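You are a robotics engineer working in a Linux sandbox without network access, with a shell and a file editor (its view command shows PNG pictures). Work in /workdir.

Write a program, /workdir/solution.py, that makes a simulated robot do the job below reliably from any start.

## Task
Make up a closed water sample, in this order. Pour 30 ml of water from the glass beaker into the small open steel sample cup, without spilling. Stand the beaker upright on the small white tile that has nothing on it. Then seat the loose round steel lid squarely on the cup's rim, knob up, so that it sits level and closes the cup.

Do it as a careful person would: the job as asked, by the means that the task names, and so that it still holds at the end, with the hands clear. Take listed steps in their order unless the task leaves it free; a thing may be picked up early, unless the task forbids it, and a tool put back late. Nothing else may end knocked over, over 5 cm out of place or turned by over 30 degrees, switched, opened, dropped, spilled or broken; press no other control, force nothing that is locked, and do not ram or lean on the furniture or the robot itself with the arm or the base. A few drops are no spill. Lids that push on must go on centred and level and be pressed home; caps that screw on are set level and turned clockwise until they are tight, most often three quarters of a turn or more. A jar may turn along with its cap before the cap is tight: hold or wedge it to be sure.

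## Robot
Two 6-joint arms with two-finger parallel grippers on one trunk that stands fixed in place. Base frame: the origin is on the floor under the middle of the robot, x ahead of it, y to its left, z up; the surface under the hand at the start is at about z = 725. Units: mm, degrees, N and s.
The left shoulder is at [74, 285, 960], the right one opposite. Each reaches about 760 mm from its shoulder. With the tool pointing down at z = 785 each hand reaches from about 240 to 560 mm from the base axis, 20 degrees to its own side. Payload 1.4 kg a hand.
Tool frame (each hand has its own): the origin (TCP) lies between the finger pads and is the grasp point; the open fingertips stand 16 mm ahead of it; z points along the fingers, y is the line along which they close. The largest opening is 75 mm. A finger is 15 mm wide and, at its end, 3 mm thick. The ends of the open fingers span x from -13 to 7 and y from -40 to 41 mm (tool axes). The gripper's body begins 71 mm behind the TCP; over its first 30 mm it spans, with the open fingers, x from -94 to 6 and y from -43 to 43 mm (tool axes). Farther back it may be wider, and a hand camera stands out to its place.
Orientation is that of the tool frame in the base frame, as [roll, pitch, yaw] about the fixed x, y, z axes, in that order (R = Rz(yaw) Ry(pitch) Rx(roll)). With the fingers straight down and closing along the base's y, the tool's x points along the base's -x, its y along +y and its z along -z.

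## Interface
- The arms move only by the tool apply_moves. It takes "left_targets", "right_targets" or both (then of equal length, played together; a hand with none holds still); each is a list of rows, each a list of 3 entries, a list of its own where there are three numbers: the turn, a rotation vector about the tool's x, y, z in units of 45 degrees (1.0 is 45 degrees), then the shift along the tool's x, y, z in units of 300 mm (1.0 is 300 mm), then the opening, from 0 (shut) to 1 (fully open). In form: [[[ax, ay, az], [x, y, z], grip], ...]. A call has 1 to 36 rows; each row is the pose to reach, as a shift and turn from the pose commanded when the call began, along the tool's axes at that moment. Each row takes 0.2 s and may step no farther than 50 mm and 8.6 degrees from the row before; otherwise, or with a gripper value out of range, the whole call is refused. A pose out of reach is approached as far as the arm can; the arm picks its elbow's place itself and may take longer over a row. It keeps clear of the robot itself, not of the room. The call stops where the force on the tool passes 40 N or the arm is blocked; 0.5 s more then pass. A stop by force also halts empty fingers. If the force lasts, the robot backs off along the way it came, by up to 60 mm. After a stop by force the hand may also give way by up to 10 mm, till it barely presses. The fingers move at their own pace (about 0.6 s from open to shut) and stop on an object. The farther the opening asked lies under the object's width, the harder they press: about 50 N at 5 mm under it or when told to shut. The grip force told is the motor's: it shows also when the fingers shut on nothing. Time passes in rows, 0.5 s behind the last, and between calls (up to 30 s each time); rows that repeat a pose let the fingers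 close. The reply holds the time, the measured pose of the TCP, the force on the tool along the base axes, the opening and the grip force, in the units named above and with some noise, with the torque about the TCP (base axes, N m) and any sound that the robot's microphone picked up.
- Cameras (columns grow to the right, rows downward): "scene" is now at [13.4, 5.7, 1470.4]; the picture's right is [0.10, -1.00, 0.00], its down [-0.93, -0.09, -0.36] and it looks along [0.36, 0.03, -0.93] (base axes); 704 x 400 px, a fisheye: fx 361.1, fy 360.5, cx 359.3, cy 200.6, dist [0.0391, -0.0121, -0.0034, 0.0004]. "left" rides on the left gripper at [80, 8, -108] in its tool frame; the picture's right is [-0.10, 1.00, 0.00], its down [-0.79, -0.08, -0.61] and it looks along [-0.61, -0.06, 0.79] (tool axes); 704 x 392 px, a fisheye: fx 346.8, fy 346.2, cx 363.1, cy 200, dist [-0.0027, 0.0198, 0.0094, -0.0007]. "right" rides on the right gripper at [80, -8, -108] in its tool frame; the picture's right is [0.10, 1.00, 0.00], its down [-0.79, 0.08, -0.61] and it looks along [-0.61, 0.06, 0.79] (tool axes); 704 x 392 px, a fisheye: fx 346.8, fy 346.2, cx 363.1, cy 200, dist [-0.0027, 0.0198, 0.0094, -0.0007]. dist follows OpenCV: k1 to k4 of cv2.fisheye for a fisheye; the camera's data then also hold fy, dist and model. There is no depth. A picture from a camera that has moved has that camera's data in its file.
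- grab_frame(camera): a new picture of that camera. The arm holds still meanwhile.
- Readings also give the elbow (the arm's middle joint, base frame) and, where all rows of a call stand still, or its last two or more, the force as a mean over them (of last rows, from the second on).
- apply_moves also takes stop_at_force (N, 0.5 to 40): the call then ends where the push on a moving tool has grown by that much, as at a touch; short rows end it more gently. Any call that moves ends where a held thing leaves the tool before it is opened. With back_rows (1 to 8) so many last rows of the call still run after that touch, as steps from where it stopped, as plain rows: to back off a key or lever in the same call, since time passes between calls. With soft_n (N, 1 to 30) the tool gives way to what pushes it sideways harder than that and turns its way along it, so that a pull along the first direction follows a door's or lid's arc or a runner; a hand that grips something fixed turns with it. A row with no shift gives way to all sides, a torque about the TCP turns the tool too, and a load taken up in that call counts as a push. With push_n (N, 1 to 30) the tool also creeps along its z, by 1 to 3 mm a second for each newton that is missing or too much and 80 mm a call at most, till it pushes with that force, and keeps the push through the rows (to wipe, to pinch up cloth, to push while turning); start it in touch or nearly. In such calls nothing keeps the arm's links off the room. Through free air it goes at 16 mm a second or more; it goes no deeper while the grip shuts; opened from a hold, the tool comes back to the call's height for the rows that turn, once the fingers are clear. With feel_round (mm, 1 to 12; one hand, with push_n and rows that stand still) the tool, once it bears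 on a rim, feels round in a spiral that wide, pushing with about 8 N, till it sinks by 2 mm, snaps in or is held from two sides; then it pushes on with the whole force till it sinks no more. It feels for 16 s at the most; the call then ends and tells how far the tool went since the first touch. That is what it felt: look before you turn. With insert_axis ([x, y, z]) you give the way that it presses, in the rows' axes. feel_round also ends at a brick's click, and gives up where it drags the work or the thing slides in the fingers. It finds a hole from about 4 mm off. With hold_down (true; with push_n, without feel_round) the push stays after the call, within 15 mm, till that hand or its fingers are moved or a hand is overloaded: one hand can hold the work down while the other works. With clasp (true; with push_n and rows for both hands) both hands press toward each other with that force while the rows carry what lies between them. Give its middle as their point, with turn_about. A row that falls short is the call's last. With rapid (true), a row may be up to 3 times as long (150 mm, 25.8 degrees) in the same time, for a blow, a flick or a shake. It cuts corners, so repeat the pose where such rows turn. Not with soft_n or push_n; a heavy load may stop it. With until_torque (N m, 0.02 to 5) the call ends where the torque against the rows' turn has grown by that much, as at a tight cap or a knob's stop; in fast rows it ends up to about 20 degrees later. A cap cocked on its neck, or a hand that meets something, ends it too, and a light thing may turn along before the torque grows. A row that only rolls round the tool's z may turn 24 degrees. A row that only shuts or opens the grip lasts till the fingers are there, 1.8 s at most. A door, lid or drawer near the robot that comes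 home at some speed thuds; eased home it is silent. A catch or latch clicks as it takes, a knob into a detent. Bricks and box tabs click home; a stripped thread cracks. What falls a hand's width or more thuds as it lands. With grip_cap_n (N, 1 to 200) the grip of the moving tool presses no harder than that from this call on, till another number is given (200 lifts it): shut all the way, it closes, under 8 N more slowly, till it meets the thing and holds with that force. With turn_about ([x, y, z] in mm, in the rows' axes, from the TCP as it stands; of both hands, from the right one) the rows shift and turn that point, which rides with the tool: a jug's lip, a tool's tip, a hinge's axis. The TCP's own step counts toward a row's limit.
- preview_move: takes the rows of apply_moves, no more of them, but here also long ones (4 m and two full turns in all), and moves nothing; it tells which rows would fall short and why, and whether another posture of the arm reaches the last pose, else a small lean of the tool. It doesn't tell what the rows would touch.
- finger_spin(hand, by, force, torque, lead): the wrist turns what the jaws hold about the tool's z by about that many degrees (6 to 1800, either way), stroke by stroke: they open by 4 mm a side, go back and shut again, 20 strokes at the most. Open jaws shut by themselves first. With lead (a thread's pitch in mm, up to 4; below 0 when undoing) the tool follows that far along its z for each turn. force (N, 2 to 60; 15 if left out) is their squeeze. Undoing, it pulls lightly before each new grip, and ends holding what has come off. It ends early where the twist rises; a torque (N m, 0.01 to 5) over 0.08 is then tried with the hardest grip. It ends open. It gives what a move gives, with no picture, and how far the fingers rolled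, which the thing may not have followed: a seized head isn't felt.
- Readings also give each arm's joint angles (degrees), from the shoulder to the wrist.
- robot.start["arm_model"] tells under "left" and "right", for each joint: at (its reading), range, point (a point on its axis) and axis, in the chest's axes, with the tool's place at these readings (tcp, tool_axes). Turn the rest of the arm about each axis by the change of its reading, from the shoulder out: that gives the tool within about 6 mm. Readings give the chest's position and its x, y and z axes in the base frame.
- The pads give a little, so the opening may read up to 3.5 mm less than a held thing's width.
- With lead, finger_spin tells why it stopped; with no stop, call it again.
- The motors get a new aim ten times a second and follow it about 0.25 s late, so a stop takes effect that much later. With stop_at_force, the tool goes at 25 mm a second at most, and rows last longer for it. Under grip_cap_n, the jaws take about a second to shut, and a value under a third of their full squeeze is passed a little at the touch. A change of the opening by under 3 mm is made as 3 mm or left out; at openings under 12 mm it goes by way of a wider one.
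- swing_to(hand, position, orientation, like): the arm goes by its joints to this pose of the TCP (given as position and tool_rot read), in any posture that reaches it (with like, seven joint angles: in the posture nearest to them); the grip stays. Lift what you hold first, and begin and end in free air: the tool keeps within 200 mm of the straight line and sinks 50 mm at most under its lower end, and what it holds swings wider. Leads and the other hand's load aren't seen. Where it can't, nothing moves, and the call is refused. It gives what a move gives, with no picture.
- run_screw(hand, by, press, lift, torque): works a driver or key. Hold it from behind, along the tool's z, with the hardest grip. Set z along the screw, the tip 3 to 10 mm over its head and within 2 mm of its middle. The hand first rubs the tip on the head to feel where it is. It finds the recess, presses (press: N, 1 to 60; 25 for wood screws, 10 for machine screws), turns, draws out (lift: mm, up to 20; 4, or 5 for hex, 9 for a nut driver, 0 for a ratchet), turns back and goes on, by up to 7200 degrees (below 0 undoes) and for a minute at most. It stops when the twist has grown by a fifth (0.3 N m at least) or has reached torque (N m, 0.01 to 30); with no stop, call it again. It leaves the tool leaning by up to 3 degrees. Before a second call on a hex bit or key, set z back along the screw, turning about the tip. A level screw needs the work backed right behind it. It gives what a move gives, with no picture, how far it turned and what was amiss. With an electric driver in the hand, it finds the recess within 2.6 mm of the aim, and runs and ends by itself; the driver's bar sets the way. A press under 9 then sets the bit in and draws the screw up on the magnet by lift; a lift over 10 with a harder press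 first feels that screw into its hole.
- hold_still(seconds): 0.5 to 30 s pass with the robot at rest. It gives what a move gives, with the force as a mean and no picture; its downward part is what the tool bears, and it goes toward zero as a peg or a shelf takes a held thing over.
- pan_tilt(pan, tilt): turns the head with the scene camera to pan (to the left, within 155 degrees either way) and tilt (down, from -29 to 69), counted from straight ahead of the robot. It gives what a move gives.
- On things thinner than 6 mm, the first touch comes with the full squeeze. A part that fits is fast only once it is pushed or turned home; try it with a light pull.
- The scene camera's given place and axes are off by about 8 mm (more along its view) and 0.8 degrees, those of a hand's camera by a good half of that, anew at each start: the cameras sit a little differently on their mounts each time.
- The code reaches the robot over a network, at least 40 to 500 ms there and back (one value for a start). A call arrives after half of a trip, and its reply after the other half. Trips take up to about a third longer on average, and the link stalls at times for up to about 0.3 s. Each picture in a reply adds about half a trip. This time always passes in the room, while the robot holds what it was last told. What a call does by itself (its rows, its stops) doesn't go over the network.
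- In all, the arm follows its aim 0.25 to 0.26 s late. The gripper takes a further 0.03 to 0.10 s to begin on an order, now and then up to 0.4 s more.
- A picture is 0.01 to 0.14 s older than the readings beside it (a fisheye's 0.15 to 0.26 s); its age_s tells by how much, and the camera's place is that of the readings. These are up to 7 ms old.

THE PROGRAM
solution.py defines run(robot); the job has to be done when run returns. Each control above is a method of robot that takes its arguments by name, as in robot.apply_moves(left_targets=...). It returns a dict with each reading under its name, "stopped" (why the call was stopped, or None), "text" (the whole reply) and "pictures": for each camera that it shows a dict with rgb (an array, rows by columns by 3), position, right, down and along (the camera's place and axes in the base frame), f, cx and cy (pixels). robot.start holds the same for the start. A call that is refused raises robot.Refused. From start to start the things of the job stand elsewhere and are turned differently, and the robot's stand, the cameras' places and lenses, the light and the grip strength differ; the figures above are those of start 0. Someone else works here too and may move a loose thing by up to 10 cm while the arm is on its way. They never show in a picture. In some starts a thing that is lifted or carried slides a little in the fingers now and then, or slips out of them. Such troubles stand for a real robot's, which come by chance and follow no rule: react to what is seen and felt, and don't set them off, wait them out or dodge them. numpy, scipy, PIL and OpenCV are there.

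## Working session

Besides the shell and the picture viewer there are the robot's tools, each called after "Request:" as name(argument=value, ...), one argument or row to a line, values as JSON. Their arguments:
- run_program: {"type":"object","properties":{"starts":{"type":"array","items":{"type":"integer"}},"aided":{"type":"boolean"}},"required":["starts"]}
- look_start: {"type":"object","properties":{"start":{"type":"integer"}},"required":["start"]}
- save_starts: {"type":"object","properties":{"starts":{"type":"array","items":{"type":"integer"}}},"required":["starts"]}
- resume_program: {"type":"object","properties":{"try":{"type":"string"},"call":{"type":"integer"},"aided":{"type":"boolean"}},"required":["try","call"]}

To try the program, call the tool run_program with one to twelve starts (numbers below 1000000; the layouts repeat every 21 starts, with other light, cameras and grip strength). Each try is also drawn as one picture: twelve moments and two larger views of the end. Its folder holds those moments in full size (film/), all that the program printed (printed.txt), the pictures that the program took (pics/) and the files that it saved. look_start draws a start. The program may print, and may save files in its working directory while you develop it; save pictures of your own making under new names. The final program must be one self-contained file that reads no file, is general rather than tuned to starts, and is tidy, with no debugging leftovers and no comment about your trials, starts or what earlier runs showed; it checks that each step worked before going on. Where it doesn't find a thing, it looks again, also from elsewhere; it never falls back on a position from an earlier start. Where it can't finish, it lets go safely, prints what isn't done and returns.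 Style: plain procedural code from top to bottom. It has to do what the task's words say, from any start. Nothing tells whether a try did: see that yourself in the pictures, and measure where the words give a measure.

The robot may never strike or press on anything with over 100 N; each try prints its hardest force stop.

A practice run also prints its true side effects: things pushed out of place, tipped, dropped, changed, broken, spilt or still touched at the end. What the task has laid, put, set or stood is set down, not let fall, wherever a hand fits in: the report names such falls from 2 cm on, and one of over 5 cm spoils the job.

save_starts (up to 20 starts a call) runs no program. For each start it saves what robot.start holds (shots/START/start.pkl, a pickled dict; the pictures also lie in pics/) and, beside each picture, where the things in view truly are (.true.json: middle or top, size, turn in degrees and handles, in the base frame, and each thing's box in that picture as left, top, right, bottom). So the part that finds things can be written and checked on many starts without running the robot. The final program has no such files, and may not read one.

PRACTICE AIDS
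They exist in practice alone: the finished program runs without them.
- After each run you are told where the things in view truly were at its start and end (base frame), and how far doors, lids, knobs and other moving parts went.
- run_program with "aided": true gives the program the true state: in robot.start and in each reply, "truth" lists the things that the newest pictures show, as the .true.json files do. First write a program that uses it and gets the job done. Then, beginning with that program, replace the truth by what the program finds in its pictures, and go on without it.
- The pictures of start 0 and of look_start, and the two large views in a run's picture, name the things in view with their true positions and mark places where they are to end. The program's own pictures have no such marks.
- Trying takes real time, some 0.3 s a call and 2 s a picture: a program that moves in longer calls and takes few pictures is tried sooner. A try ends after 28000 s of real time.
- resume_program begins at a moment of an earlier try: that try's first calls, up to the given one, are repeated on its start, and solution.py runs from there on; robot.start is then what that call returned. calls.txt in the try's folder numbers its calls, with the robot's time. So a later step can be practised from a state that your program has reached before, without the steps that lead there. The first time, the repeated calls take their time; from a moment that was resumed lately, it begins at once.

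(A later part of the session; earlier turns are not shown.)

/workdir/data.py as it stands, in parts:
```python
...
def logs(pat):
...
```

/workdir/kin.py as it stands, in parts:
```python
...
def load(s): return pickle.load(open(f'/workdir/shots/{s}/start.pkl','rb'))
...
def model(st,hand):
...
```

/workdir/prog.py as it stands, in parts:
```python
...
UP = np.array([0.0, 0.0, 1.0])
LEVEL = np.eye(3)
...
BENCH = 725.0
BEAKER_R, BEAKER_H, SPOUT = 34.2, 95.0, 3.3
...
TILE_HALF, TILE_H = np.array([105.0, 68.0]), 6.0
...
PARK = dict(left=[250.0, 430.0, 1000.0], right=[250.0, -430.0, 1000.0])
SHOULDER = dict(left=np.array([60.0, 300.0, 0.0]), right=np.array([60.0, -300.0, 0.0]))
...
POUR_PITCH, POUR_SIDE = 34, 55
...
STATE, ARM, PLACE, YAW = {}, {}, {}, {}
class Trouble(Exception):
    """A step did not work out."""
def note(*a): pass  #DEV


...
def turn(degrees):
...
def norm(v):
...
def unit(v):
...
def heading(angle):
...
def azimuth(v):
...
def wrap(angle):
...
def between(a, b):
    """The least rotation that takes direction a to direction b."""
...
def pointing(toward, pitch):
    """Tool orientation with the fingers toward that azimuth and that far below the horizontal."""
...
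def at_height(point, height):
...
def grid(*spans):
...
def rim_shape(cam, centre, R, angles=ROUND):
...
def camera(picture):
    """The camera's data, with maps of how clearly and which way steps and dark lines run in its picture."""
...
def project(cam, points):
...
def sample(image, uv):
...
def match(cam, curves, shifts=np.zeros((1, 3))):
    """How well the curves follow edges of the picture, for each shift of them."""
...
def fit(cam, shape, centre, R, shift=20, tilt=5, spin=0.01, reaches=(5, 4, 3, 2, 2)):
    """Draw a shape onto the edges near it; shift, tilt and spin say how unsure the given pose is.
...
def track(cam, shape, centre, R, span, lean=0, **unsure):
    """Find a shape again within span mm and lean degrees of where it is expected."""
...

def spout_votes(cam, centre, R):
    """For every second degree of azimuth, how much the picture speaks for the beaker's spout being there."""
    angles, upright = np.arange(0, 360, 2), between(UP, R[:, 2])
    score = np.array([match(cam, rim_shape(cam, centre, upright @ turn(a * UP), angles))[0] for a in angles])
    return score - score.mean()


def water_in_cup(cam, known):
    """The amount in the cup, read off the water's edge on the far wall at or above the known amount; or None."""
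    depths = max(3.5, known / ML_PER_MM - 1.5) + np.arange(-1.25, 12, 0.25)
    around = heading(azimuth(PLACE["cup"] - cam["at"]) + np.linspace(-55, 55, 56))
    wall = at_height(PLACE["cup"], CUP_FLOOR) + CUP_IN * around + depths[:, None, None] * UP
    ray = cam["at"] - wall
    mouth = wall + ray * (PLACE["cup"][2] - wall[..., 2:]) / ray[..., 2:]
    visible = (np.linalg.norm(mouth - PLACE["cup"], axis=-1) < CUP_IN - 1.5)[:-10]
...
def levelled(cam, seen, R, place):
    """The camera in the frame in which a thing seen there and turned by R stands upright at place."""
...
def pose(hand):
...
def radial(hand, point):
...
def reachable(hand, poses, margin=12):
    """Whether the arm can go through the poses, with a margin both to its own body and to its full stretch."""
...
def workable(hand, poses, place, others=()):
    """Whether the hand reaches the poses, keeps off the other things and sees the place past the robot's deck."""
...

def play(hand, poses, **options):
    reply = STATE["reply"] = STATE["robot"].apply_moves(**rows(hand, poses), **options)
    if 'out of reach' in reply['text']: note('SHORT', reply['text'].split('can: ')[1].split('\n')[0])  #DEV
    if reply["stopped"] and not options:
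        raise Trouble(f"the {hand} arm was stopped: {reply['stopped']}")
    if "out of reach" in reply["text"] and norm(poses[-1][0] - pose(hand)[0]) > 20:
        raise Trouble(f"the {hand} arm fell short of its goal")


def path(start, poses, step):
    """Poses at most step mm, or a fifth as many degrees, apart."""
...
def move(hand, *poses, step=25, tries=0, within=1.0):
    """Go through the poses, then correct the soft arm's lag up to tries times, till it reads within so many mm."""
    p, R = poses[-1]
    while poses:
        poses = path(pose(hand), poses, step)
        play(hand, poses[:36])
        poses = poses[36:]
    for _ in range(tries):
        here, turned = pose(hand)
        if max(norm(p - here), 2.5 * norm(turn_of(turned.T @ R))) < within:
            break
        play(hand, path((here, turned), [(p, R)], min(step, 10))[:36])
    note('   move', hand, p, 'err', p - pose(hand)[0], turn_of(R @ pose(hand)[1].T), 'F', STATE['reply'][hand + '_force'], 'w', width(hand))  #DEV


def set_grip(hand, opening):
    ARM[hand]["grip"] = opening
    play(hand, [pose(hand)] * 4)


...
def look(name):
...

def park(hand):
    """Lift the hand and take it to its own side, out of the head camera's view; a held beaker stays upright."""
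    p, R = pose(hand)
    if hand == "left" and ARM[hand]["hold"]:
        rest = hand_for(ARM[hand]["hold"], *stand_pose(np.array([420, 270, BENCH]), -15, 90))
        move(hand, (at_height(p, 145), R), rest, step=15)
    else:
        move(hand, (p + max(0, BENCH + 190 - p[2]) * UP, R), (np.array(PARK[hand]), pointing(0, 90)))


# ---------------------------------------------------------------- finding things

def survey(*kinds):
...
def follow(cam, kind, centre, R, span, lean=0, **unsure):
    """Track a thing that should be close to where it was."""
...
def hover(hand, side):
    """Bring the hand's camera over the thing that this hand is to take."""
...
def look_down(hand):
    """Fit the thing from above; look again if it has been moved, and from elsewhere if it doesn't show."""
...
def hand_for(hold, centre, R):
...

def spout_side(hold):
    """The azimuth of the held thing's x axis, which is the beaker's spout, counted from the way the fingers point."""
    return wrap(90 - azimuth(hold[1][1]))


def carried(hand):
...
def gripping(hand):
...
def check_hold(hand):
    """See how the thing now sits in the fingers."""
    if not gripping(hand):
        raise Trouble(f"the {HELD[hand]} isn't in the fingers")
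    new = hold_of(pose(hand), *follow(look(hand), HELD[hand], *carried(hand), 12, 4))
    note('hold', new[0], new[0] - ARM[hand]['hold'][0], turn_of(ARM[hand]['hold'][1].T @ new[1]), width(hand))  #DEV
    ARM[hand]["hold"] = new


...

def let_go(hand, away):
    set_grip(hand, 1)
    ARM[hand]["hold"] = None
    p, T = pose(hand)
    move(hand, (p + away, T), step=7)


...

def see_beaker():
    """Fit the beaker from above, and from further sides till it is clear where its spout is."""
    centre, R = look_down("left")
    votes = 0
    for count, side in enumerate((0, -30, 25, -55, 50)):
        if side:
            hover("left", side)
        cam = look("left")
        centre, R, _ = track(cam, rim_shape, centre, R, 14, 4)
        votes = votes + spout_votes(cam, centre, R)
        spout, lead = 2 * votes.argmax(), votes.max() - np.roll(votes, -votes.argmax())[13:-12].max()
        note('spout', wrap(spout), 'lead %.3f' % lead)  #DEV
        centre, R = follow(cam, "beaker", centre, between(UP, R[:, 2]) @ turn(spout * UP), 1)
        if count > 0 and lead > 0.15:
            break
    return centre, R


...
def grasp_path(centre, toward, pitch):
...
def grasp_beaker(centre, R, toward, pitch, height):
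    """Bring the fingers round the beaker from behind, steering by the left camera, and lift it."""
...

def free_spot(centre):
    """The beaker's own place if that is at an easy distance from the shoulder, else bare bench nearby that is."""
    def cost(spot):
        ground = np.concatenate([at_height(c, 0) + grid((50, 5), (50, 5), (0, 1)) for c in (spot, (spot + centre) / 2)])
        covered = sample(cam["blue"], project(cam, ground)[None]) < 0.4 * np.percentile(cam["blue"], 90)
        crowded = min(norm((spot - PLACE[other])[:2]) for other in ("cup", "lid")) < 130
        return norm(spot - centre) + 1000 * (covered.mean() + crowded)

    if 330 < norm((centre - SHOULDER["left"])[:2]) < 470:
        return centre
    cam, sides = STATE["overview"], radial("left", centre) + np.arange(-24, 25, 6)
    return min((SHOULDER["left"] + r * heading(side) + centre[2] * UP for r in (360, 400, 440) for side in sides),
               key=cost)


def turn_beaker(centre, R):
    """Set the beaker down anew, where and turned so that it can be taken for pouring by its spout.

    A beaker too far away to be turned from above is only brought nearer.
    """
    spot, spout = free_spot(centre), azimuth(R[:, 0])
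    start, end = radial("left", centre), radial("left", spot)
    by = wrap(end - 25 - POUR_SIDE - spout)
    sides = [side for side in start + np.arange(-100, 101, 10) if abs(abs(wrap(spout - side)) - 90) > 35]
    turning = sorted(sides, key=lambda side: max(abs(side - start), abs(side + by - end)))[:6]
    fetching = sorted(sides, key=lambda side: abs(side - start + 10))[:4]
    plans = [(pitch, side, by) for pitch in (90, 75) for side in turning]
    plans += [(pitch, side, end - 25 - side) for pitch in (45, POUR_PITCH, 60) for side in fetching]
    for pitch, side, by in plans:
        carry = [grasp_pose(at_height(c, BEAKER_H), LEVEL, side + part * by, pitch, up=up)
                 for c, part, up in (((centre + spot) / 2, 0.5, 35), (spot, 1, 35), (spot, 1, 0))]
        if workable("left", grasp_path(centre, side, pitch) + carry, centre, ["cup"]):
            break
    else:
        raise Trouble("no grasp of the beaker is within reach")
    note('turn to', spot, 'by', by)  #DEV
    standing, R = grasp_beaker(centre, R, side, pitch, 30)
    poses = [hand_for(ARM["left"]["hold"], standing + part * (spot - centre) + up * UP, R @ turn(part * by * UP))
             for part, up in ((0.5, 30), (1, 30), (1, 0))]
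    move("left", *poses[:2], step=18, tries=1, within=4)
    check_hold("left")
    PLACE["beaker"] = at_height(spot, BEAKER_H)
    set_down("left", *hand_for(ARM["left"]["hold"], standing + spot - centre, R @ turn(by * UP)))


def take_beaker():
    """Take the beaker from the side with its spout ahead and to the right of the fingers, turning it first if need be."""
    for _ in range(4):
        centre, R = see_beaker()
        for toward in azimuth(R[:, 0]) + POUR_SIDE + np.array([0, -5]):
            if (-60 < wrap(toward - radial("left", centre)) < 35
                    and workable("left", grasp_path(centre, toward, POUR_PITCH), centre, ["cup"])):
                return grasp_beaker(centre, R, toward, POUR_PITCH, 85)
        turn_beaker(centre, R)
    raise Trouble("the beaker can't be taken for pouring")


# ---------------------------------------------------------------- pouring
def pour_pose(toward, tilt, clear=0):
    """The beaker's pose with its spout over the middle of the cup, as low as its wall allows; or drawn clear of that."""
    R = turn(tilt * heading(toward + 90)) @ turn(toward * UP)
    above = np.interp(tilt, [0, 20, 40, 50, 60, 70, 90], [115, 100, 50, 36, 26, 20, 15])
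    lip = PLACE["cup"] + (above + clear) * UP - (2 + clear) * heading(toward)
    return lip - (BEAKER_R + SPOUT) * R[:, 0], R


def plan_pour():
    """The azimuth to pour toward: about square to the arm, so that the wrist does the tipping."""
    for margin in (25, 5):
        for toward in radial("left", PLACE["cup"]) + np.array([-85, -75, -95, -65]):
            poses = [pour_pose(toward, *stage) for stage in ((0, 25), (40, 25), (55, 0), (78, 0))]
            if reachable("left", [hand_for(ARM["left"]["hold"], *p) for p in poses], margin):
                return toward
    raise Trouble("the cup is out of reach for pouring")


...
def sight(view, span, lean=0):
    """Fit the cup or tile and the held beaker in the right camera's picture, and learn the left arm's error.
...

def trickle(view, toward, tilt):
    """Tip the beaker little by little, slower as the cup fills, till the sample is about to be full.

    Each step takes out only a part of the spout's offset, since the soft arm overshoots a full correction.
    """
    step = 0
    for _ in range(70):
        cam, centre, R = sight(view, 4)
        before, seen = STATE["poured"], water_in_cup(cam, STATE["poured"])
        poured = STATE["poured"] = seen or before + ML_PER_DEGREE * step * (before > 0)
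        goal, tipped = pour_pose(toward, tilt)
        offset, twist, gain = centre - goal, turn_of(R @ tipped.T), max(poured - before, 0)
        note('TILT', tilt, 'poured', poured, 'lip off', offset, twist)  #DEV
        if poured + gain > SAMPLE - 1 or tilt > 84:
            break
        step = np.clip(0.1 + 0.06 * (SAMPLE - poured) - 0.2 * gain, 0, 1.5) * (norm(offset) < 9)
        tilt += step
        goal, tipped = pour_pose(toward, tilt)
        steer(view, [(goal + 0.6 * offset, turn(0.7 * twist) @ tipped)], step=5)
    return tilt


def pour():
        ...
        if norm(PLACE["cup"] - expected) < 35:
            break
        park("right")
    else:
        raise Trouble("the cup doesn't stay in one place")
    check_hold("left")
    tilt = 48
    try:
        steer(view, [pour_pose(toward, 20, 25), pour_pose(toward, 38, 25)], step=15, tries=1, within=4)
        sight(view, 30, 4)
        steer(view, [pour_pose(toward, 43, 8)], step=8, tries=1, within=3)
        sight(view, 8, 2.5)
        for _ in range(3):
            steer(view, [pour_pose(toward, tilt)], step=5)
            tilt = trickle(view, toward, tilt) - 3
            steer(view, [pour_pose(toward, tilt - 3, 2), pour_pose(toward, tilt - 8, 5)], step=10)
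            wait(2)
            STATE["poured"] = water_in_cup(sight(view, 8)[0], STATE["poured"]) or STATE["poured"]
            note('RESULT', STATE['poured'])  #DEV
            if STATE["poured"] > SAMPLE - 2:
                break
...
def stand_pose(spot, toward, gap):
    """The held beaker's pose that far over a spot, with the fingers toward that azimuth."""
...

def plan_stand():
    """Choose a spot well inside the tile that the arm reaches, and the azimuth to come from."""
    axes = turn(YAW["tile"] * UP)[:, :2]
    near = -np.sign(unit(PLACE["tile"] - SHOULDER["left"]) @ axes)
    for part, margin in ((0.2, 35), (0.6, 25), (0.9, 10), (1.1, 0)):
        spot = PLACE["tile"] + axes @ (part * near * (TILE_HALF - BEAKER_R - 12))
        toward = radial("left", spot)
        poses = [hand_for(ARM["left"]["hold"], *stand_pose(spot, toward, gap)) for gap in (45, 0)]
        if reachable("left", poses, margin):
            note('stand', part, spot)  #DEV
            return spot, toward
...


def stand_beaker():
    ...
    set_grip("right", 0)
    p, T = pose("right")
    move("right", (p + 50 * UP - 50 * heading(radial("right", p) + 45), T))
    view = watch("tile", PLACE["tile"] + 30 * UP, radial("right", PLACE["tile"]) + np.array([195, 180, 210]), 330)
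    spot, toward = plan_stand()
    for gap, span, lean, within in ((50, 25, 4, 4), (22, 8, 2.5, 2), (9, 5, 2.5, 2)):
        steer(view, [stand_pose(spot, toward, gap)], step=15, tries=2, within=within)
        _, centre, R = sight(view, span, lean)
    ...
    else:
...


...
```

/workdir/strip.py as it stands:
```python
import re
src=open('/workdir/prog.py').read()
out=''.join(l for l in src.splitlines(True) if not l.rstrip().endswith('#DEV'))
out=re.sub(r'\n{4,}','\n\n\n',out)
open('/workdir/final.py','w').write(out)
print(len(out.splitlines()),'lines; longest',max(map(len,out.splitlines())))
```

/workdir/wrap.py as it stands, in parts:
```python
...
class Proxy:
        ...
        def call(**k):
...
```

View /workdir/view/s.png

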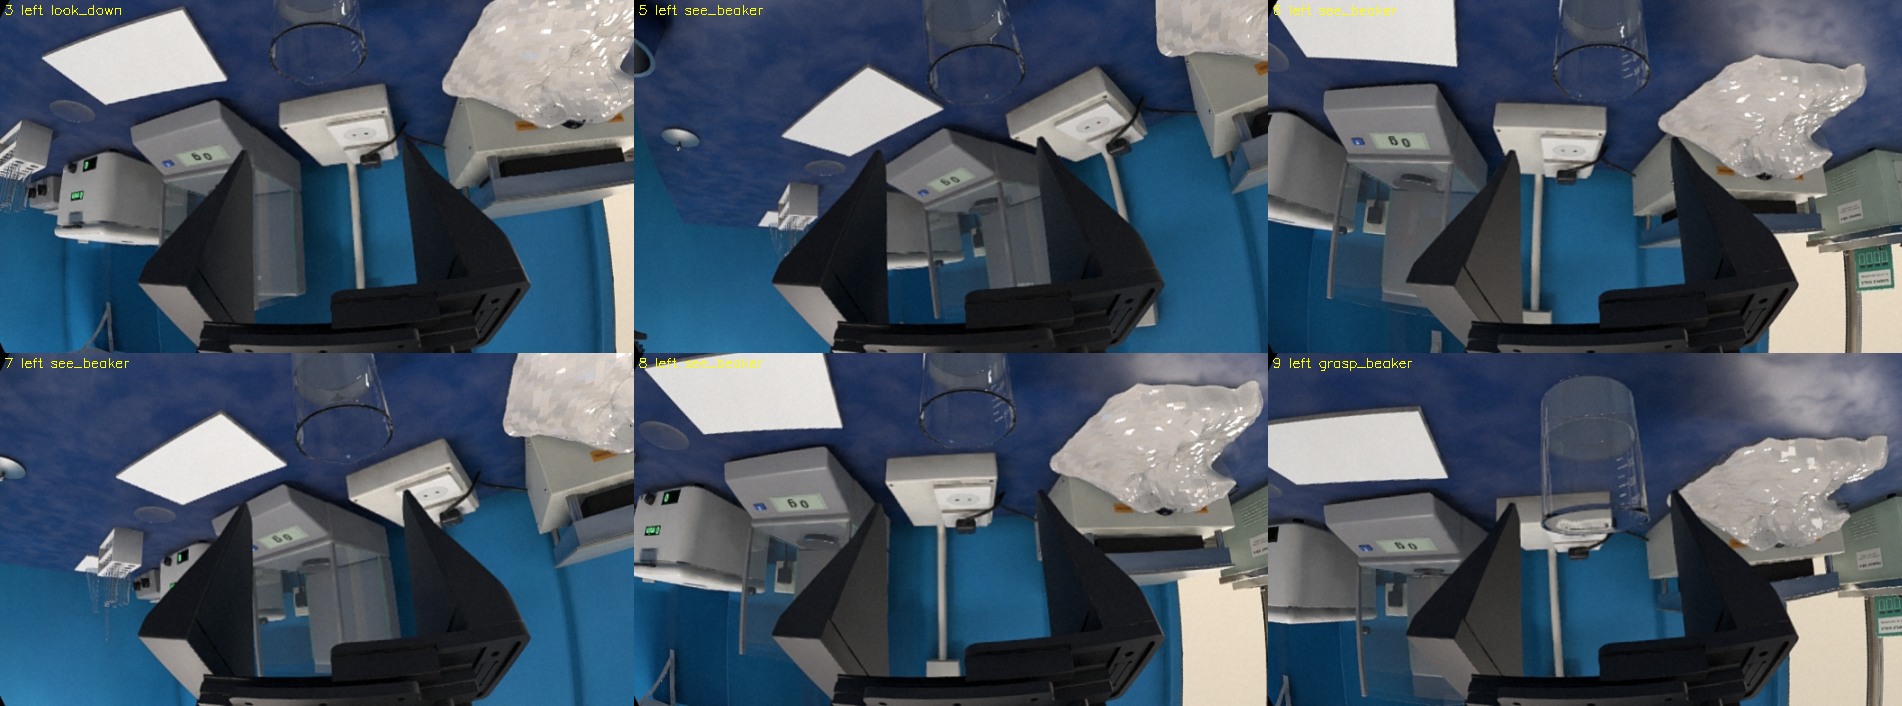

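```bash
cd /workdir; cat > t_elb.py <<'E'
import numpy as np, data, kin
np.set_printoptions(precision=0,suppress=True,linewidth=170)
m=kin.model(kin.load(12),'left')
for q in ([0,0,157,-38,75,0],[0,0,140,-38,75,0],[0,0,120,-38,75,0],[30,87.6,20,21,88,0],[30,64,57,0,89,0],[30,75,40,0,89,0]):
    p,R,P,A=kin.fk(m,q); print(q,p,'tool',(P[3]-p)@R,(P[4]-p)@R,'sh',P[1],'dist',np.linalg.norm(P[3]-P[1]).round(),np.linalg.norm(P[4]-P[1]).round())
rows=[]
for e in data.logs('0[12]'):
    for h in ('left','right'):
        j=e['r'].get(h+'_joint angles')
        if j: rows.append((j[3],e['id'],h,e['tag'],j,e['r'][h+'_position']))
rows.sort(key=lambda r:-r[0])
seen=set()
for r in rows:
    k=(r[1].split('#')[0],r[2],r[3])
    if k in seen: continue
    seen.add(k); print(r)
    if len(seen)>16: break
E
python3 t_elb.py
```

```text
[0, 0, 157, -38, 75, 0] [415. 257. 870.] tool [ -44.  -19. -238.] [ -84.    0. -166.] sh [ 80. 300. 960.] dist 163.0 242.0
[0, 0, 140, -38, 75, 0] [504. 257. 983.] tool [ -44.  -19. -238.] [ -84.    0. -166.] sh [ 80. 300. 960.] dist 234.0 316.0
[0, 0, 120, -38, 75, 0] [ 561.  257. 1142.] tool [ -44.  -19. -238.] [ -84.    0. -166.] sh [ 80. 300. 960.] dist 310.0 394.0
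[30, 87.6, 20, 21, 88, 0] [660. -53. 770.] tool [ -44.   -3. -240.] [ -84.    0. -166.] sh [ 77. 290. 960.] dist 516.0 598.0
[30, 64, 57, 0, 89, 0] [649. -43. 840.] tool [ -44.   -1. -240.] [ -84.    0. -166.] sh [ 77. 290. 960.] dist 480.0 563.0
[30, 75, 40, 0, 89, 0] [683. -63. 838.] tool [ -44.   -1. -240.] [ -84.    0. -166.] sh [ 77. 290. 960.] dist 503.0 587.0
(173.2, '019.15#10', 'left', 'take_beaker', [2.8, 15.9, 0.0, 173.2, -55.3, 55.3, -25.6], [300.9, 209.2, 780.5])
(160.8, '021.5#16', 'left', 'grasp_beaker', [7.3, 22.5, 0.0, 160.8, -52.4, 51.8, -35.0], [356.7, 178.1, 784.3])
(157.8, '019.15#13', 'left', 'check_hold', [13.6, -6.1, 0.0, 157.8, -19.5, 64.7, -17.5], [340.9, 171.3, 849.8])
(156.7, '021.12#47', 'left', 'calibrate', [-1.1, 2.7, 0.0, 156.7, -38.4, 74.5, -5.5], [414.5, 266.9, 856.6])
(156.4, '021.2#50', 'right', 'take_lid', [-10.3, 11.6, 0.0, 156.4, -15.9, 100.9, 26.1], [313.8, -358.7, 760.0])
(154.9, '019.5#10', 'left', 'take_beaker', [-2.8, 3.6, 0.0, 154.9, 12.9, 72.5, -70.1], [264.1, 299.3, 772.8])
(154.6, '021.2#7', 'left', 'grasp_beaker', [14.7, 18.3, 0.0, 154.6, -37.5, 49.9, -36.8], [348.3, 134.3, 794.8])
(154.5, '019.15#50', 'right', 'look_down', [23.3, -11.4, 0.0, 154.5, 30.1, 94.6, 35.0], [198.4, -227.5, 814.5])
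(154.2, '021.12#48', 'left', 'survey', [-1.1, 0.4, 0.0, 154.2, -32.6, 75.4, -6.8], [419.0, 270.1, 866.6])
(154.2, '021.12#49', 'left', 'check_hold', [-1.1, 0.4, 0.0, 154.2, -32.6, 75.4, -6.8], [419.0, 270.1, 866.6])
(153.6, '019.2#52', 'right', 'take_lid', [-15.1, 0.2, 0.0, 153.6, -2.1, 87.8, -0.2], [310.9, -361.2, 798.4])
(153.6, '019.2#62', 'right', 'look_down', [-10.0, -13.7, 0.0, 153.6, 25.2, 102.0, 38.5], [246.1, -340.9, 824.8])
(151.6, '017.12#1', 'left', 'main', [19.8, 9.2, 0.0, 151.6, -33.2, 75.7, -10.5], [388.4, 146.2, 830.1])
(151.5, '016.12#14', 'left', 'main', [19.8, 9.2, 0.0, 151.5, -33.1, 75.7, -10.5], [389.2, 146.4, 831.0])
(150.7, '019.9#10', 'left', 'take_beaker', [36.2, 23.5, 0.0, 150.7, -51.1, 70.6, -14.9], [342.5, 37.6, 800.8])
(150.1, '018.3#10', 'left', 'take_beaker', [27.4, 24.8, 0.0, 150.1, -45.9, 70.5, -14.5], [365.7, 91.1, 780.0])
(146.2, '014.3#7', 'left', 'take_beaker', [28.5, 23.4, 0.0, 146.2, -36.8, 72.1, -14.9], [368.3, 87.2, 780.8])
```

View /workdir/runs/021_start12/film/10_198s.png

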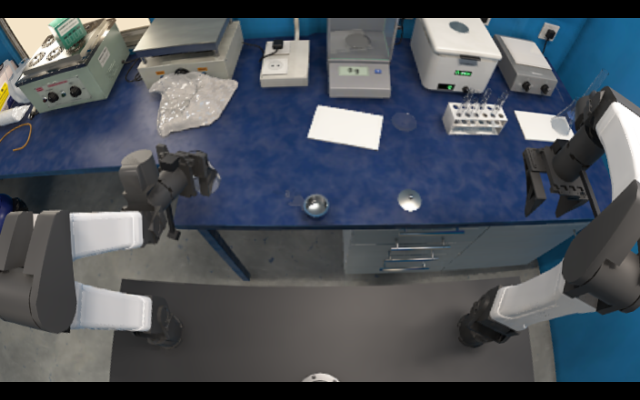

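```bash
cd /workdir; grep -nE "^#|TILT" runs/021_start12/notes.txt | sed -n 28,80p | cut -c1-110; python3 sheet.py 021_start12 "i in (27,28,29,30,31,33,35,38,39,40,41,43)" 4 2.2 "(480,0,690,230)"
```

```text
99:TILT 54.0 poured 0.0 lip off [ 1.3 -0.3  0.7] [-0.4  0.4  0.5]
101:#23 call 95 t=108.6 right sight | beaker=[423,59,798]/56/94
105:TILT 55.5 poured 0.0 lip off [-0.9 -1.4 -1. ] [0.4 0.2 0.3]
107:#24 call 97 t=110.3 right sight | beaker=[425,59,799]/57/95
111:TILT 57.0 poured 0.0 lip off [ 0.3 -0.4  0.4] [0.  0.2 0.3]
113:#25 call 99 t=112.0 right sight | beaker=[424,60,798]/59/96
117:TILT 58.5 poured 0.0 lip off [-0.6  0.3 -0.4] [-0.1  0.7  0.4]
119:#26 call 101 t=113.7 right sight | beaker=[423,60,797]/60/97
123:TILT 60.0 poured 0.0 lip off [-0.9  0.5 -1.1] [-0.1  0.6  0.4]
125:#27 call 103 t=115.4 right sight | beaker=[423,59,799]/62/99
129:TILT 61.5 poured 0.0 lip off [-0.8  0.  -0.6] [-0.2  0.4  0.3]
131:#28 call 105 t=117.1 right sight | beaker=[423,59,799]/63/101
135:TILT 63.0 poured 0.0 lip off [-0.9 -0.3 -0.6] [-0.2  0.3  0.6]
137:#29 call 107 t=118.8 right sight | beaker=[423,58,801]/65/103
141:TILT 64.5 poured 0.0 lip off [-0.6 -0.9  0.5] [-0.1  0.2  0.5]
143:#30 call 109 t=120.5 right sight | beaker=[423,58,801]/66/104
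147:TILT 66.0 poured 12.9 lip off [-0.4 -0.4  0.5] [-0.3  0.5  0.2]
149:#31 call 111 t=122.1 right sight | beaker=[423,60,800]/67/105
153:TILT 66.0 poured 14.5 lip off [-0.5  0.5 -1.3] [0.3 0.1 0.6]
155:#32 call 113 t=123.6 right sight | beaker=[424,58,802]/67/105
159:TILT 66.7 poured 17.1 lip off [ 0.3 -0.6  0.8] [-0.2 -0.1  0.5]
161:#33 call 115 t=125.1 right sight | beaker=[424,58,802]/68/105
165:TILT 67.1 poured 20.5 lip off [ 0.5 -0.4  1.1] [-0.1 -0.   0.3]
167:#34 call 117 t=126.7 right sight | 
171:TILT 67.1 poured 21.3 lip off [ 0.5 -0.4  1. ] [-0.1 -0.   0.3]
173:#35 call 119 t=128.2 right sight | beaker=[424,59,801]/68/106
177:TILT 67.5 poured 24.2 lip off [ 0.3  0.3 -0.8] [0.5 0.1 0. ]
179:#36 call 121 t=129.7 right sight | 
183:TILT 67.5 poured 24.8 lip off [ 0.2  0.3 -1. ] [0.3 0.1 0.1]
185:#37 call 123 t=131.2 right sight | 
189:TILT 67.8 poured 25.6 lip off [ 0.3  0.5 -0.9] [0.  0.3 0.1]
191:#38 call 125 t=132.8 right sight | beaker=[425,57,804]/69/107
195:TILT 68.0 poured 26.3 lip off [ 1.7 -1.2  1.9] [-0.2 -0.4 -0. ]
197:#39 call 127 t=134.3 right sight | beaker=[424,57,804]/69/107
201:TILT 68.2 poured 28.5 lip off [ 0.6 -1.4  1.8] [-0.  -0.4  0.1]
203:#40 call 130 t=139.8 right sight | beaker=[426,63,799]/59/96
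209:#41 call 132 t=146.3 right sight | beaker=[427,64,855]/7/77
213:#42 call 133 t=146.3 left check_hold | 
218:#43 call 140 t=157.7 right watch | beaker=[427,65,855]/7/77
222:#44 call 145 t=164.0 right sight | beaker=[633,-51,853]/7/114
230:#45 call 150 t=174.8 right calibrate | beaker=[612,-27,787]/1/114
236:#46 call 155 t=182.4 right calibrate | beaker=[614,-27,873]/1/114
241:#47 call 160 t=194.7 right calibrate | beaker=[404,265,877]/9/129
244:#48 call 163 t=197.8 scene survey | beaker=[409,269,886]/8/129
246:#49 call 164 t=197.8 left check_hold | 
```

View /workdir/view/s.png

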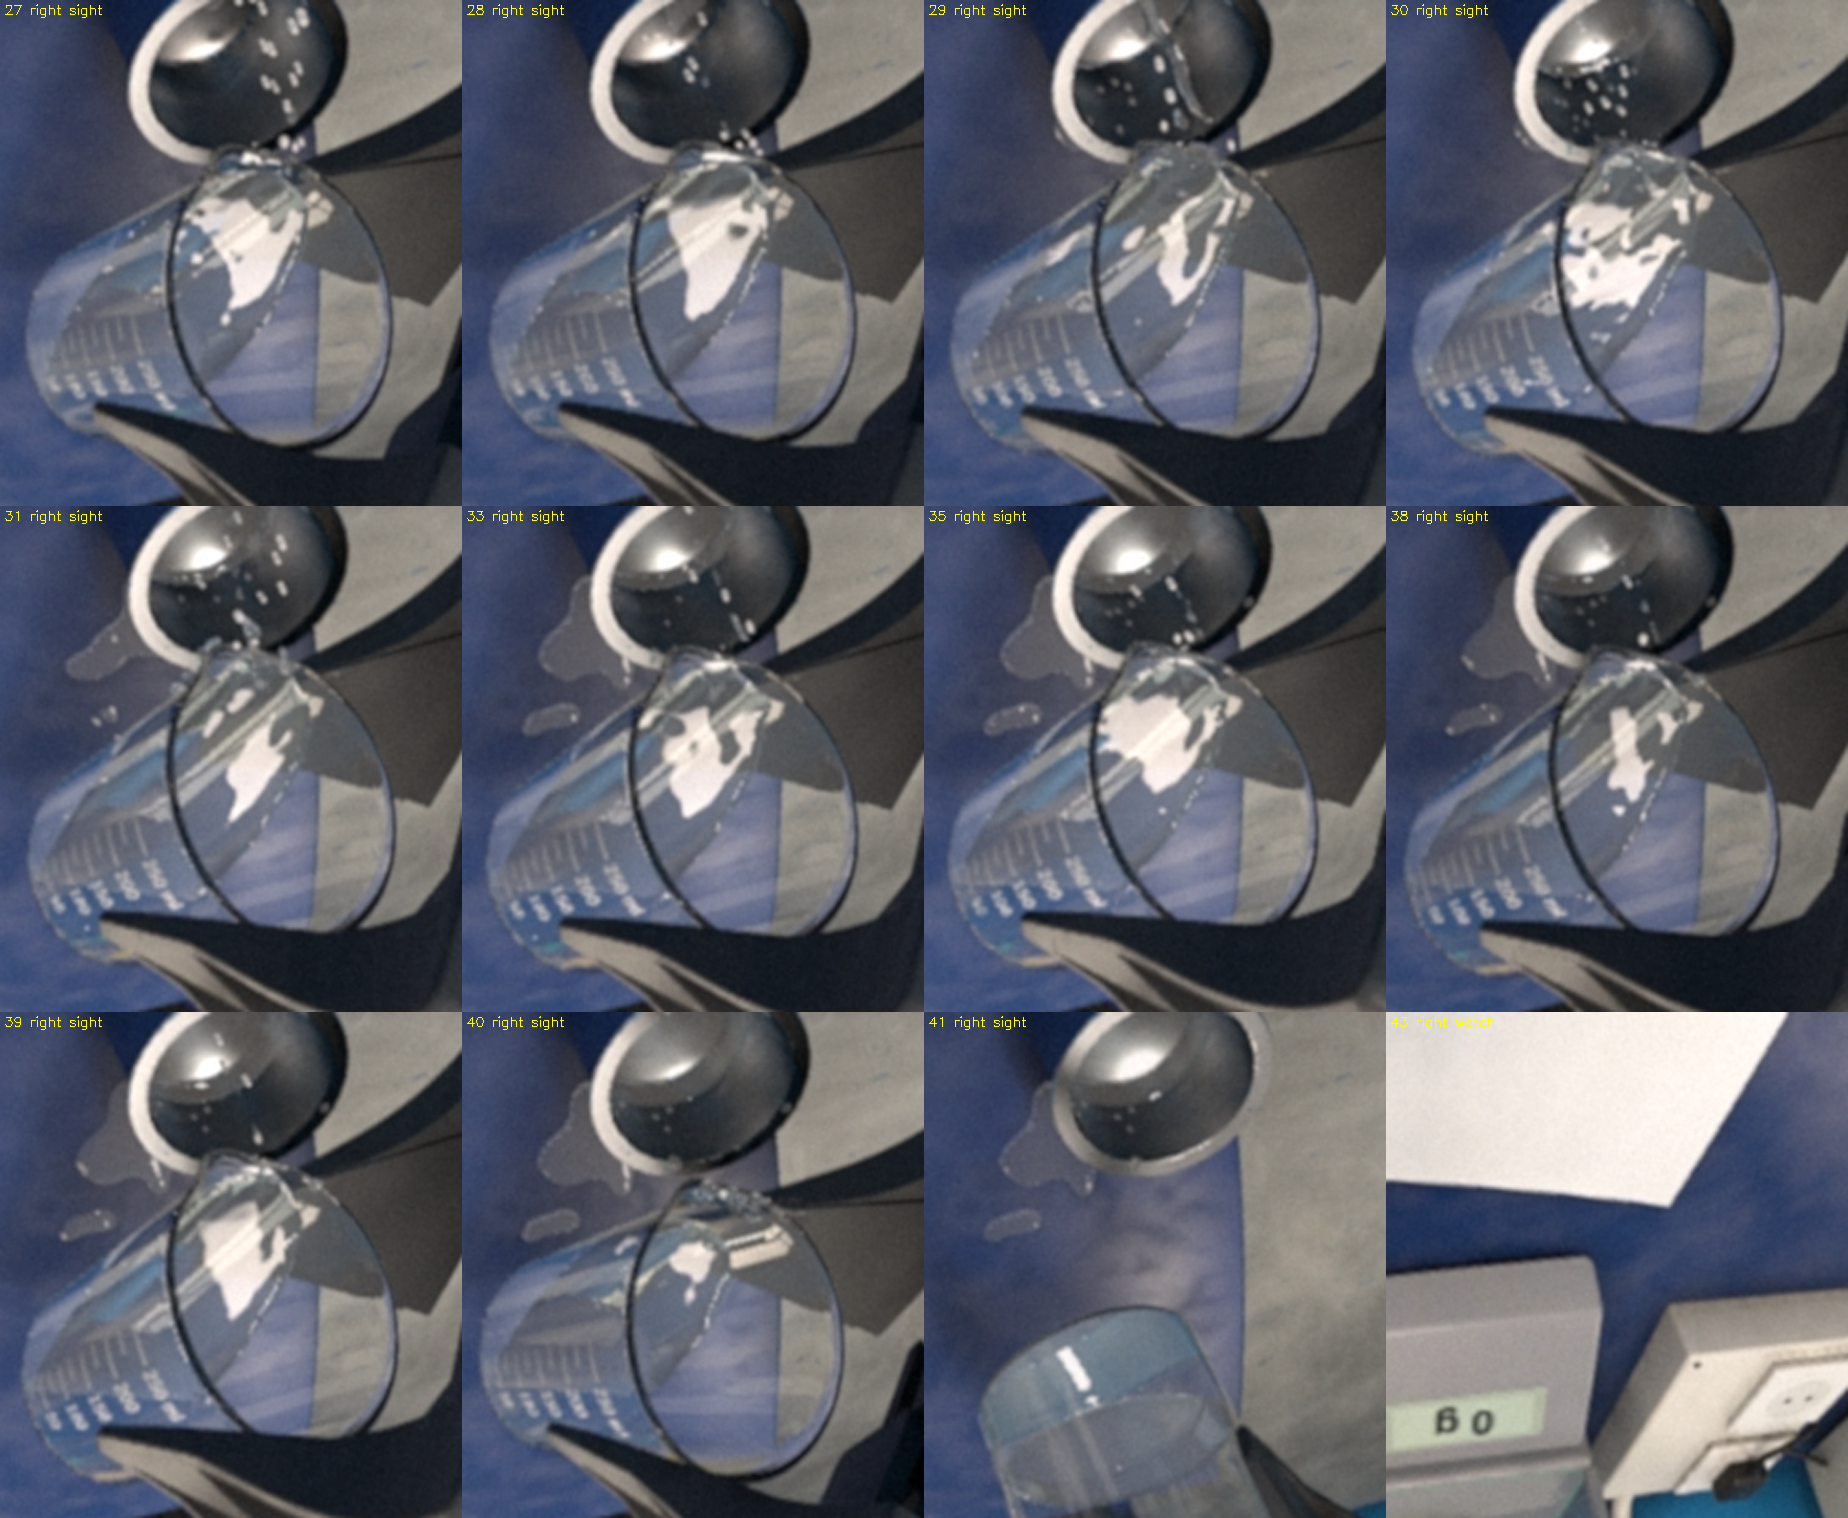

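```bash
cd /workdir; cat draw.py; cat > t_sp3.py <<'E'
import sys,numpy as np, data, prog as P, draw
from prog import *
np.set_printoptions(precision=1,suppress=True,linewidth=170)
def votes(cam,c,R):
    ang=np.arange(0,360,2)
    s=np.array([match(cam,rim_shape(cam,c,R@turn(a*UP),ang))[0] for a in ang]); return s-s.mean()
def rep(v):
    return '%4d %.2f'%(wrap(2*v.argmax()),v.max()-np.roll(v,-v.argmax())[13:-12].max())
for pat in sys.argv[1:]:
    out=[];n=0
    for e in data.logs(pat):
        if e['tag'] not in('grasp_beaker','check_hold','sight') or (e['tag']=='check_hold' and e['cam']!='left'): continue
        STATE['reply']=e['r']; ARM.update(e['arm']); PLACE.update(e['place'])
        cam=camera(e['pic']); cam['at']=cam['at']-pose(e['cam'])[1]@ARM[e['cam']]['mount']
        if e['tag']=='grasp_beaker':
            c,R,q=track(cam,beaker_shape,e['loc']['centre'],e['loc']['R'],e['loc']['span'],2.5,tilt=2); tag='g%d'%e['loc']['back']
        elif e['tag']=='check_hold':
            c,R,q=track(cam,beaker_shape,*carried('left'),12,4); tag='H'
        else:
            v=e['view']; n+=1
            if v['kind']!='cup' or n>9: continue
            cam=levelled(cam,v['seen'],v['R'],PLACE['cup']); sh,tw=v.get('error',(0,LEVEL)); rd,tu=carried('left')
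            c,R,q=track(cam,beaker_shape,rd-sh,tw.T@tu,e['loc']['span'],e['loc']['lean'],tilt=1+e['loc']['lean']); tag='S%d'%np.degrees(np.arccos(R[2,2]))
        c2,R2,q2=fit(cam,rim_shape,c,R,tilt=3,reaches=(3,2,2))
        out.append(f"{e['id'].split('#')[1]}:{tag} {rep(votes(cam,c2,R2))}")
    print(pat); print('   '+' | '.join(out))
E
python3 t_sp3.py 021_start12 021_start5 021_start2
```

```text
from prog import *
from sheet import sheet,lab
def draw(cam,curves,size=330,m=14,text=''):
    uv=project(cam,np.concatenate([p[0] for p in curves]))
    lo=np.maximum(uv.min(0).astype(int)-m,0);hi=uv.max(0).astype(int)+m
    im=np.clip(cam['rgb'][lo[1]:hi[1],lo[0]:hi[0],::-1],0,255).astype(np.uint8)
    sc=size/max(im.shape); im=cv2.resize(im,None,fx=sc,fy=sc,interpolation=cv2.INTER_CUBIC)
    for p in uv: cv2.circle(im,tuple(np.round((p-lo+.5)*sc-.5).astype(int)),1,(0,0,255),-1)
    return lab(im,text)
def setup(e):
    STATE['reply']=e['r']; ARM.update(e['arm']); PLACE.update(e['place'])
    cam=camera(e['pic'])
    if e['cam'] in ARM: cam['at']=cam['at']-pose(e['cam'])[1]@ARM[e['cam']]['mount']
    return cam
np.set_printoptions(precision=1,suppress=True,linewidth=200)
021_start12
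   9:g52  110 0.01 | 10:g50 -128 0.01 | 11:g40  178 0.02 | 12:g20  -54 0.02 | 13:H  138 0.02 | 15:H  -54 0.03 | 16:S37 -148 0.04 | 17:S42   26 0.08 | 18:S47   28 0.04 | 19:S48   26 0.06 | 20:S50   26 0.05 | 21:S52   26 0.07 | 22:S53   26 0.10 | 23:S55   26 0.08 | 24:S56   26 0.08 | 42:H   14 0.00 | 49:H  -76 0.02
021_start5
   6:g52    4 0.05 | 7:g50    4 0.06 | 8:g40    2 0.07 | 9:g20   24 0.01 | 10:H   -8 0.08 | 11:H   -8 0.09 | 15:g52   -6 0.00 | 16:g50  172 0.07 | 17:g40  168 0.00 | 18:g20 -106 0.00 | 19:H  134 0.02 | 21:H  -80 0.02 | 22:S34    2 0.04 | 23:S43   -8 0.11 | 24:S47    2 0.07 | 25:S48    2 0.03 | 26:S50    2 0.04 | 27:S52    2 0.08 | 28:S53    2 0.13 | 29:S55    2 0.14 | 30:S56    2 0.11 | 59:H  -58 0.03
021_start2
   6:g52  176 0.06 | 7:g50 -168 0.02 | 8:g40  114 0.02 | 9:g20  114 0.05 | 10:H  132 0.05 | 12:H -154 0.00 | 13:S38  -16 0.02 | 14:S42  -10 0.12 | 15:S48   -4 0.04 | 16:S49   -4 0.07 | 17:S51   -4 0.06 | 18:S52   -4 0.07 | 19:S53   -4 0.12 | 20:S55   -4 0.12 | 21:S57   -4 0.12 | 40:H  132 0.04
```

```bash
cd /workdir; cp prog.py prog_021.py; cat > ed.py <<'E'
import sys
def sub(a,b,n=1):
    s=open('/workdir/prog.py').read()
    assert s.count(a)>=1,('missing',a[:60])
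    assert n==0 or s.count(a)==n,('count',s.count(a),a[:60])
    open('/workdir/prog.py','w').write(s.replace(a,b))
def func(name,new):
    import re
    s=open('/workdir/prog.py').read()
    m=re.search(r'^def '+name+r'\(.*?(?=^\n\n(?:def |# ---|class )|\Z)',s,re.S|re.M)
    assert m,name
    open('/workdir/prog.py','w').write(s[:m.start()]+new.strip('\n')+'\n'+s[m.end():])
E
python3 - <<'E'
import sys; sys.path.insert(0,'/workdir')
from ed import *
func('spout_votes','''
def spout_votes(cam, centre, R):
    """For every second degree round the beaker's axis from R, how much the picture speaks for the spout being there."""
    angles = np.arange(0, 360, 2)
    centre, R, _ = fit(cam, rim_shape, centre, R, tilt=3, reaches=(3, 2, 2))
    score = np.array([match(cam, rim_shape(cam, centre, R @ turn(a * UP), angles))[0] for a in angles])
    return score - score.mean()


def verdict(votes):
    """The spout's angle, and by how much it leads all others."""
    note('spout', wrap(2 * votes.argmax()), 'lead %.3f' % (votes.max() - np.roll(votes, -votes.argmax())[13:-12].max()))  #DEV
    return wrap(2 * votes.argmax()), votes.max() - np.roll(votes, -votes.argmax())[13:-12].max()
''')
func('see_beaker','''
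def see_beaker():
    """Fit the beaker from above, and from further sides till it is clear where its spout is; tells whether it is."""
    centre, R = look_down("left")
    votes = 0
    for count, side in enumerate((0, -30, 25, -55, 50)):
        if side:
            hover("left", side)
        cam = look("left")
        centre, R, _ = track(cam, rim_shape, centre, R, 14, 4)
        votes = votes + spout_votes(cam, centre, R) [(np.arange(180) - int(round(azimuth(R[:, 0]) / 2))) % 180]
        spout, lead = verdict(votes)
        centre, R = follow(cam, "beaker", centre, between(UP, R[:, 2]) @ turn(spout * UP), 1)
        if count > 0 and lead > 0.15:
            break
    return centre, R, lead > 0.15
''')
sub("votes = votes + spout_votes(cam, centre, R) [(np.arange(180) - int(round(azimuth(R[:, 0]) / 2))) % 180]",
    "votes = votes + np.roll(spout_votes(cam, centre, R), round(azimuth(R[:, 0]) / 2))")
func('take_beaker','''
def take_beaker():
    """Take the beaker from the side, its spout ahead and to the right of the fingers; turn it first if need be."""
    for turns in range(4):
        centre, R, clear = see_beaker()
        for toward in azimuth(R[:, 0]) + POUR_SIDE + np.array([0, -5]):
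            if ((clear or turns) and -60 < wrap(toward - radial("left", centre)) < 35
                    and workable("left", grasp_path(centre, toward, POUR_PITCH), centre, ["cup"])):
                return grasp_beaker(centre, R, toward, POUR_PITCH, 85)
        turn_beaker(centre, R)
    raise Trouble("the beaker can't be taken for pouring")
''')
func('free_spot','''
def free_spot(centre):
    """The beaker's own place if that is at an easy distance from the shoulder, else bare bench nearby that is."""
    def cost(spot):
        cam = STATE["overview"]
        ground = np.concatenate([at_height(c, 0) + grid((50, 5), (50, 5), (0, 1)) for c in (spot, (spot + centre) / 2)])
        covered = sample(cam["blue"], project(cam, ground)[None]) < 0.4 * np.percentile(cam["blue"], 90)
        crowded = min(norm((spot - PLACE[other])[:2]) for other in ("cup", "lid")) < 130
        return norm(spot - centre) + 1000 * (covered.mean() + crowded)

    if 330 < norm((centre - SHOULDER["left"])[:2]) < 470:
        return centre
    sides = radial("left", centre) + np.arange(-24, 25, 6)
    return min((SHOULDER["left"] + r * heading(side) + centre[2] * UP for r in (360, 400, 440) for side in sides),
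               key=cost)
''')
sub('''    poses = [hand_for(ARM["left"]["hold"], standing + part * (spot - centre) + up * UP, R @ turn(part * by * UP))
             for part, up in ((0.5, 30), (1, 30), (1, 0))]
    move("left", *poses[:2], step=18, tries=1, within=4)
''','''    poses = [(standing + part * (spot - centre) + 30 * UP, R @ turn(part * by * UP)) for part in (0.5, 1)]
    move("left", *[hand_for(ARM["left"]["hold"], *p) for p in poses], step=18, tries=1, within=4)
''')
sub('''"""The beaker's pose with its spout over the middle of the cup, as low as its wall allows; or drawn clear of that."""''',
    '''"""The beaker's pose with its spout over the cup's middle, as low as its wall allows; or drawn clear of that."""''')
sub('spout_side','held_side',0)
func('steer','''
def steered(view, poses):
    """The left hand's poses that give the held beaker these true poses, allowing for the arm's error as last seen."""
    shift, twist = view.get("error", (0, LEVEL))
    return [hand_for(ARM["left"]["hold"], centre + shift, twist @ R) for centre, R in poses]


def steer(view, poses, **how):
    move("left", *steered(view, poses), **how)
''')
sub('''if reachable("left", [hand_for(ARM["left"]["hold"], *p) for p in poses], margin):
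                return toward''','''if reachable("left", steered({}, poses), margin):
                return toward''')
sub('''def trickle(''','''def aim_spout(view, toward):
    """Tip the beaker to well short of pouring, and learn from there exactly where its spout is."""
    steer(view, [pour_pose(toward, 20, 25), pour_pose(toward, 38, 25)], step=15, tries=1, within=4)
    sight(view, 30, 4)
    votes = 0
    for tilt, clear in ((43, 8), (46, 4), (48, 2)):
        steer(view, [pour_pose(toward, tilt, clear)], step=8, tries=1, within=3)
        votes = votes + spout_votes(*sight(view, clear + 2, 2.5))
    spout, lead = verdict(votes)
    if abs(spout) < 32 and lead > 0.05:
        centre, R = ARM["left"]["hold"]
        ARM["left"]["hold"] = centre, R @ turn(spout * UP)


def trickle(''')
sub('''        steer(view, [pour_pose(toward, 20, 25), pour_pose(toward, 38, 25)], step=15, tries=1, within=4)
        sight(view, 30, 4)
        steer(view, [pour_pose(toward, 43, 8)], step=8, tries=1, within=3)
        sight(view, 8, 2.5)
        for _ in range(3):''','''        aim_spout(view, toward)
        for _ in range(3):''')
func('plan_stand','''
def plan_stand(view):
    """Choose a spot as near the tile's middle as the arm reaches with ease, and the azimuth to come from."""
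    axes = turn(YAW["tile"] * UP)[:, :2]
    near = -np.sign(unit(PLACE["tile"] - SHOULDER["left"]) @ axes)
    for part, margin in ((0.1, 30), (0.4, 25), (0.7, 20), (0.9, 12), (1.1, 6), (1.3, 0)):
        spot = PLACE["tile"] + axes @ (part * near * (TILE_HALF - BEAKER_R - 12) ** [1, 1])
        toward = radial("left", spot)
        if reachable("left", steered(view, [stand_pose(spot, toward, gap) for gap in (25, 0)]), margin):
            note('stand', part, spot)  #DEV
            return spot, toward
    raise Trouble("the tile is out of reach")
''')
sub('''        spot = PLACE["tile"] + axes @ (part * near * (TILE_HALF - BEAKER_R - 12) ** [1, 1])''',
    '''        spot = PLACE["tile"] + axes @ (part * near * (TILE_HALF - BEAKER_R))''')
sub("((0.1, 30), (0.4, 25), (0.7, 20), (0.9, 12), (1.1, 6), (1.3, 0))","((0.1, 30), (0.3, 25), (0.5, 20), (0.65, 12), (0.75, 6), (0.85, 0))")
sub('''    p, T = pose("right")
    move("right", (p + 50 * UP - 50 * heading(radial("right", p) + 45), T))
''','''    p, T = pose("right")
    if norm(p - pose("left")[0]) < 300:
        back_off("right", 50 * UP - 50 * heading(radial("right", p) + 45))
''')
sub('''    spot, toward = plan_stand()
    for gap, span, lean, within in ((50, 25, 4, 4), (22, 8, 2.5, 2), (9, 5, 2.5, 2)):
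''','''    for gap, span, lean, within in ((50, 32, 4, 4), (25, 10, 2.5, 2), (9, 6, 2.5, 2)):
        spot, toward = plan_stand(view)
''')
func('play','''
def play(hand, poses, **options):
    """Play the poses in one call. Tells whether the arm got near the last of them."""
    reply = STATE["reply"] = STATE["robot"].apply_moves(**rows(hand, poses), **options)
    if 'out of reach' in reply['text']: note('SHORT', reply['text'].split('can: ')[1].split('\\n')[0])  #DEV
    if reply["stopped"] and not options:
        raise Trouble(f"the {hand} arm was stopped: {reply['stopped']}")
    return "out of reach" not in reply["text"] or norm(poses[-1][0] - pose(hand)[0]) < 20
''')
sub('''        play(hand, poses[:36])
        poses = poses[36:]''','''        if not play(hand, poses[:36]):
            raise Trouble(f"the {hand} arm fell short of its goal")
        poses = poses[36:]''')
sub('''def set_grip(''','''def back_off(hand, shift, step=20):
    """Shift the hand by as much of this as the arm reaches."""
    p, R = pose(hand)
    play(hand, path((p, R), [(p + shift, R)], step))


def set_grip(''')
func('park','''
def park(hand):
    """Lift the hand and take it to its own side, out of the head camera's view; a held beaker stays upright."""
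    beaker = hand == "left" and ARM[hand]["hold"]
    rise = BENCH + (145 if beaker else 190) - pose(hand)[0][2]
    if rise > 5:
        back_off(hand, rise * UP, 15)
    if beaker:
        steer({}, [stand_pose(np.array([440, 240, BENCH]), -15, 90)], step=15)
    else:
        move(hand, (np.array(PARK[hand]), pointing(0, 90)))
''')
func('let_go','''
def let_go(hand, away):
    set_grip(hand, 1)
    ARM[hand]["hold"] = None
    back_off(hand, away, 7)
''')
sub('''        if not gripping(hand):
            let_go(hand, 30 * UP)
        park(hand)''','''        if ARM[hand]["grip"] == 0 and not gripping(hand):
            let_go(hand, 0)
        park(hand)''')
E
python3 -c "import prog"; python3 strip.py
```

```text
1017 lines; longest 120
```

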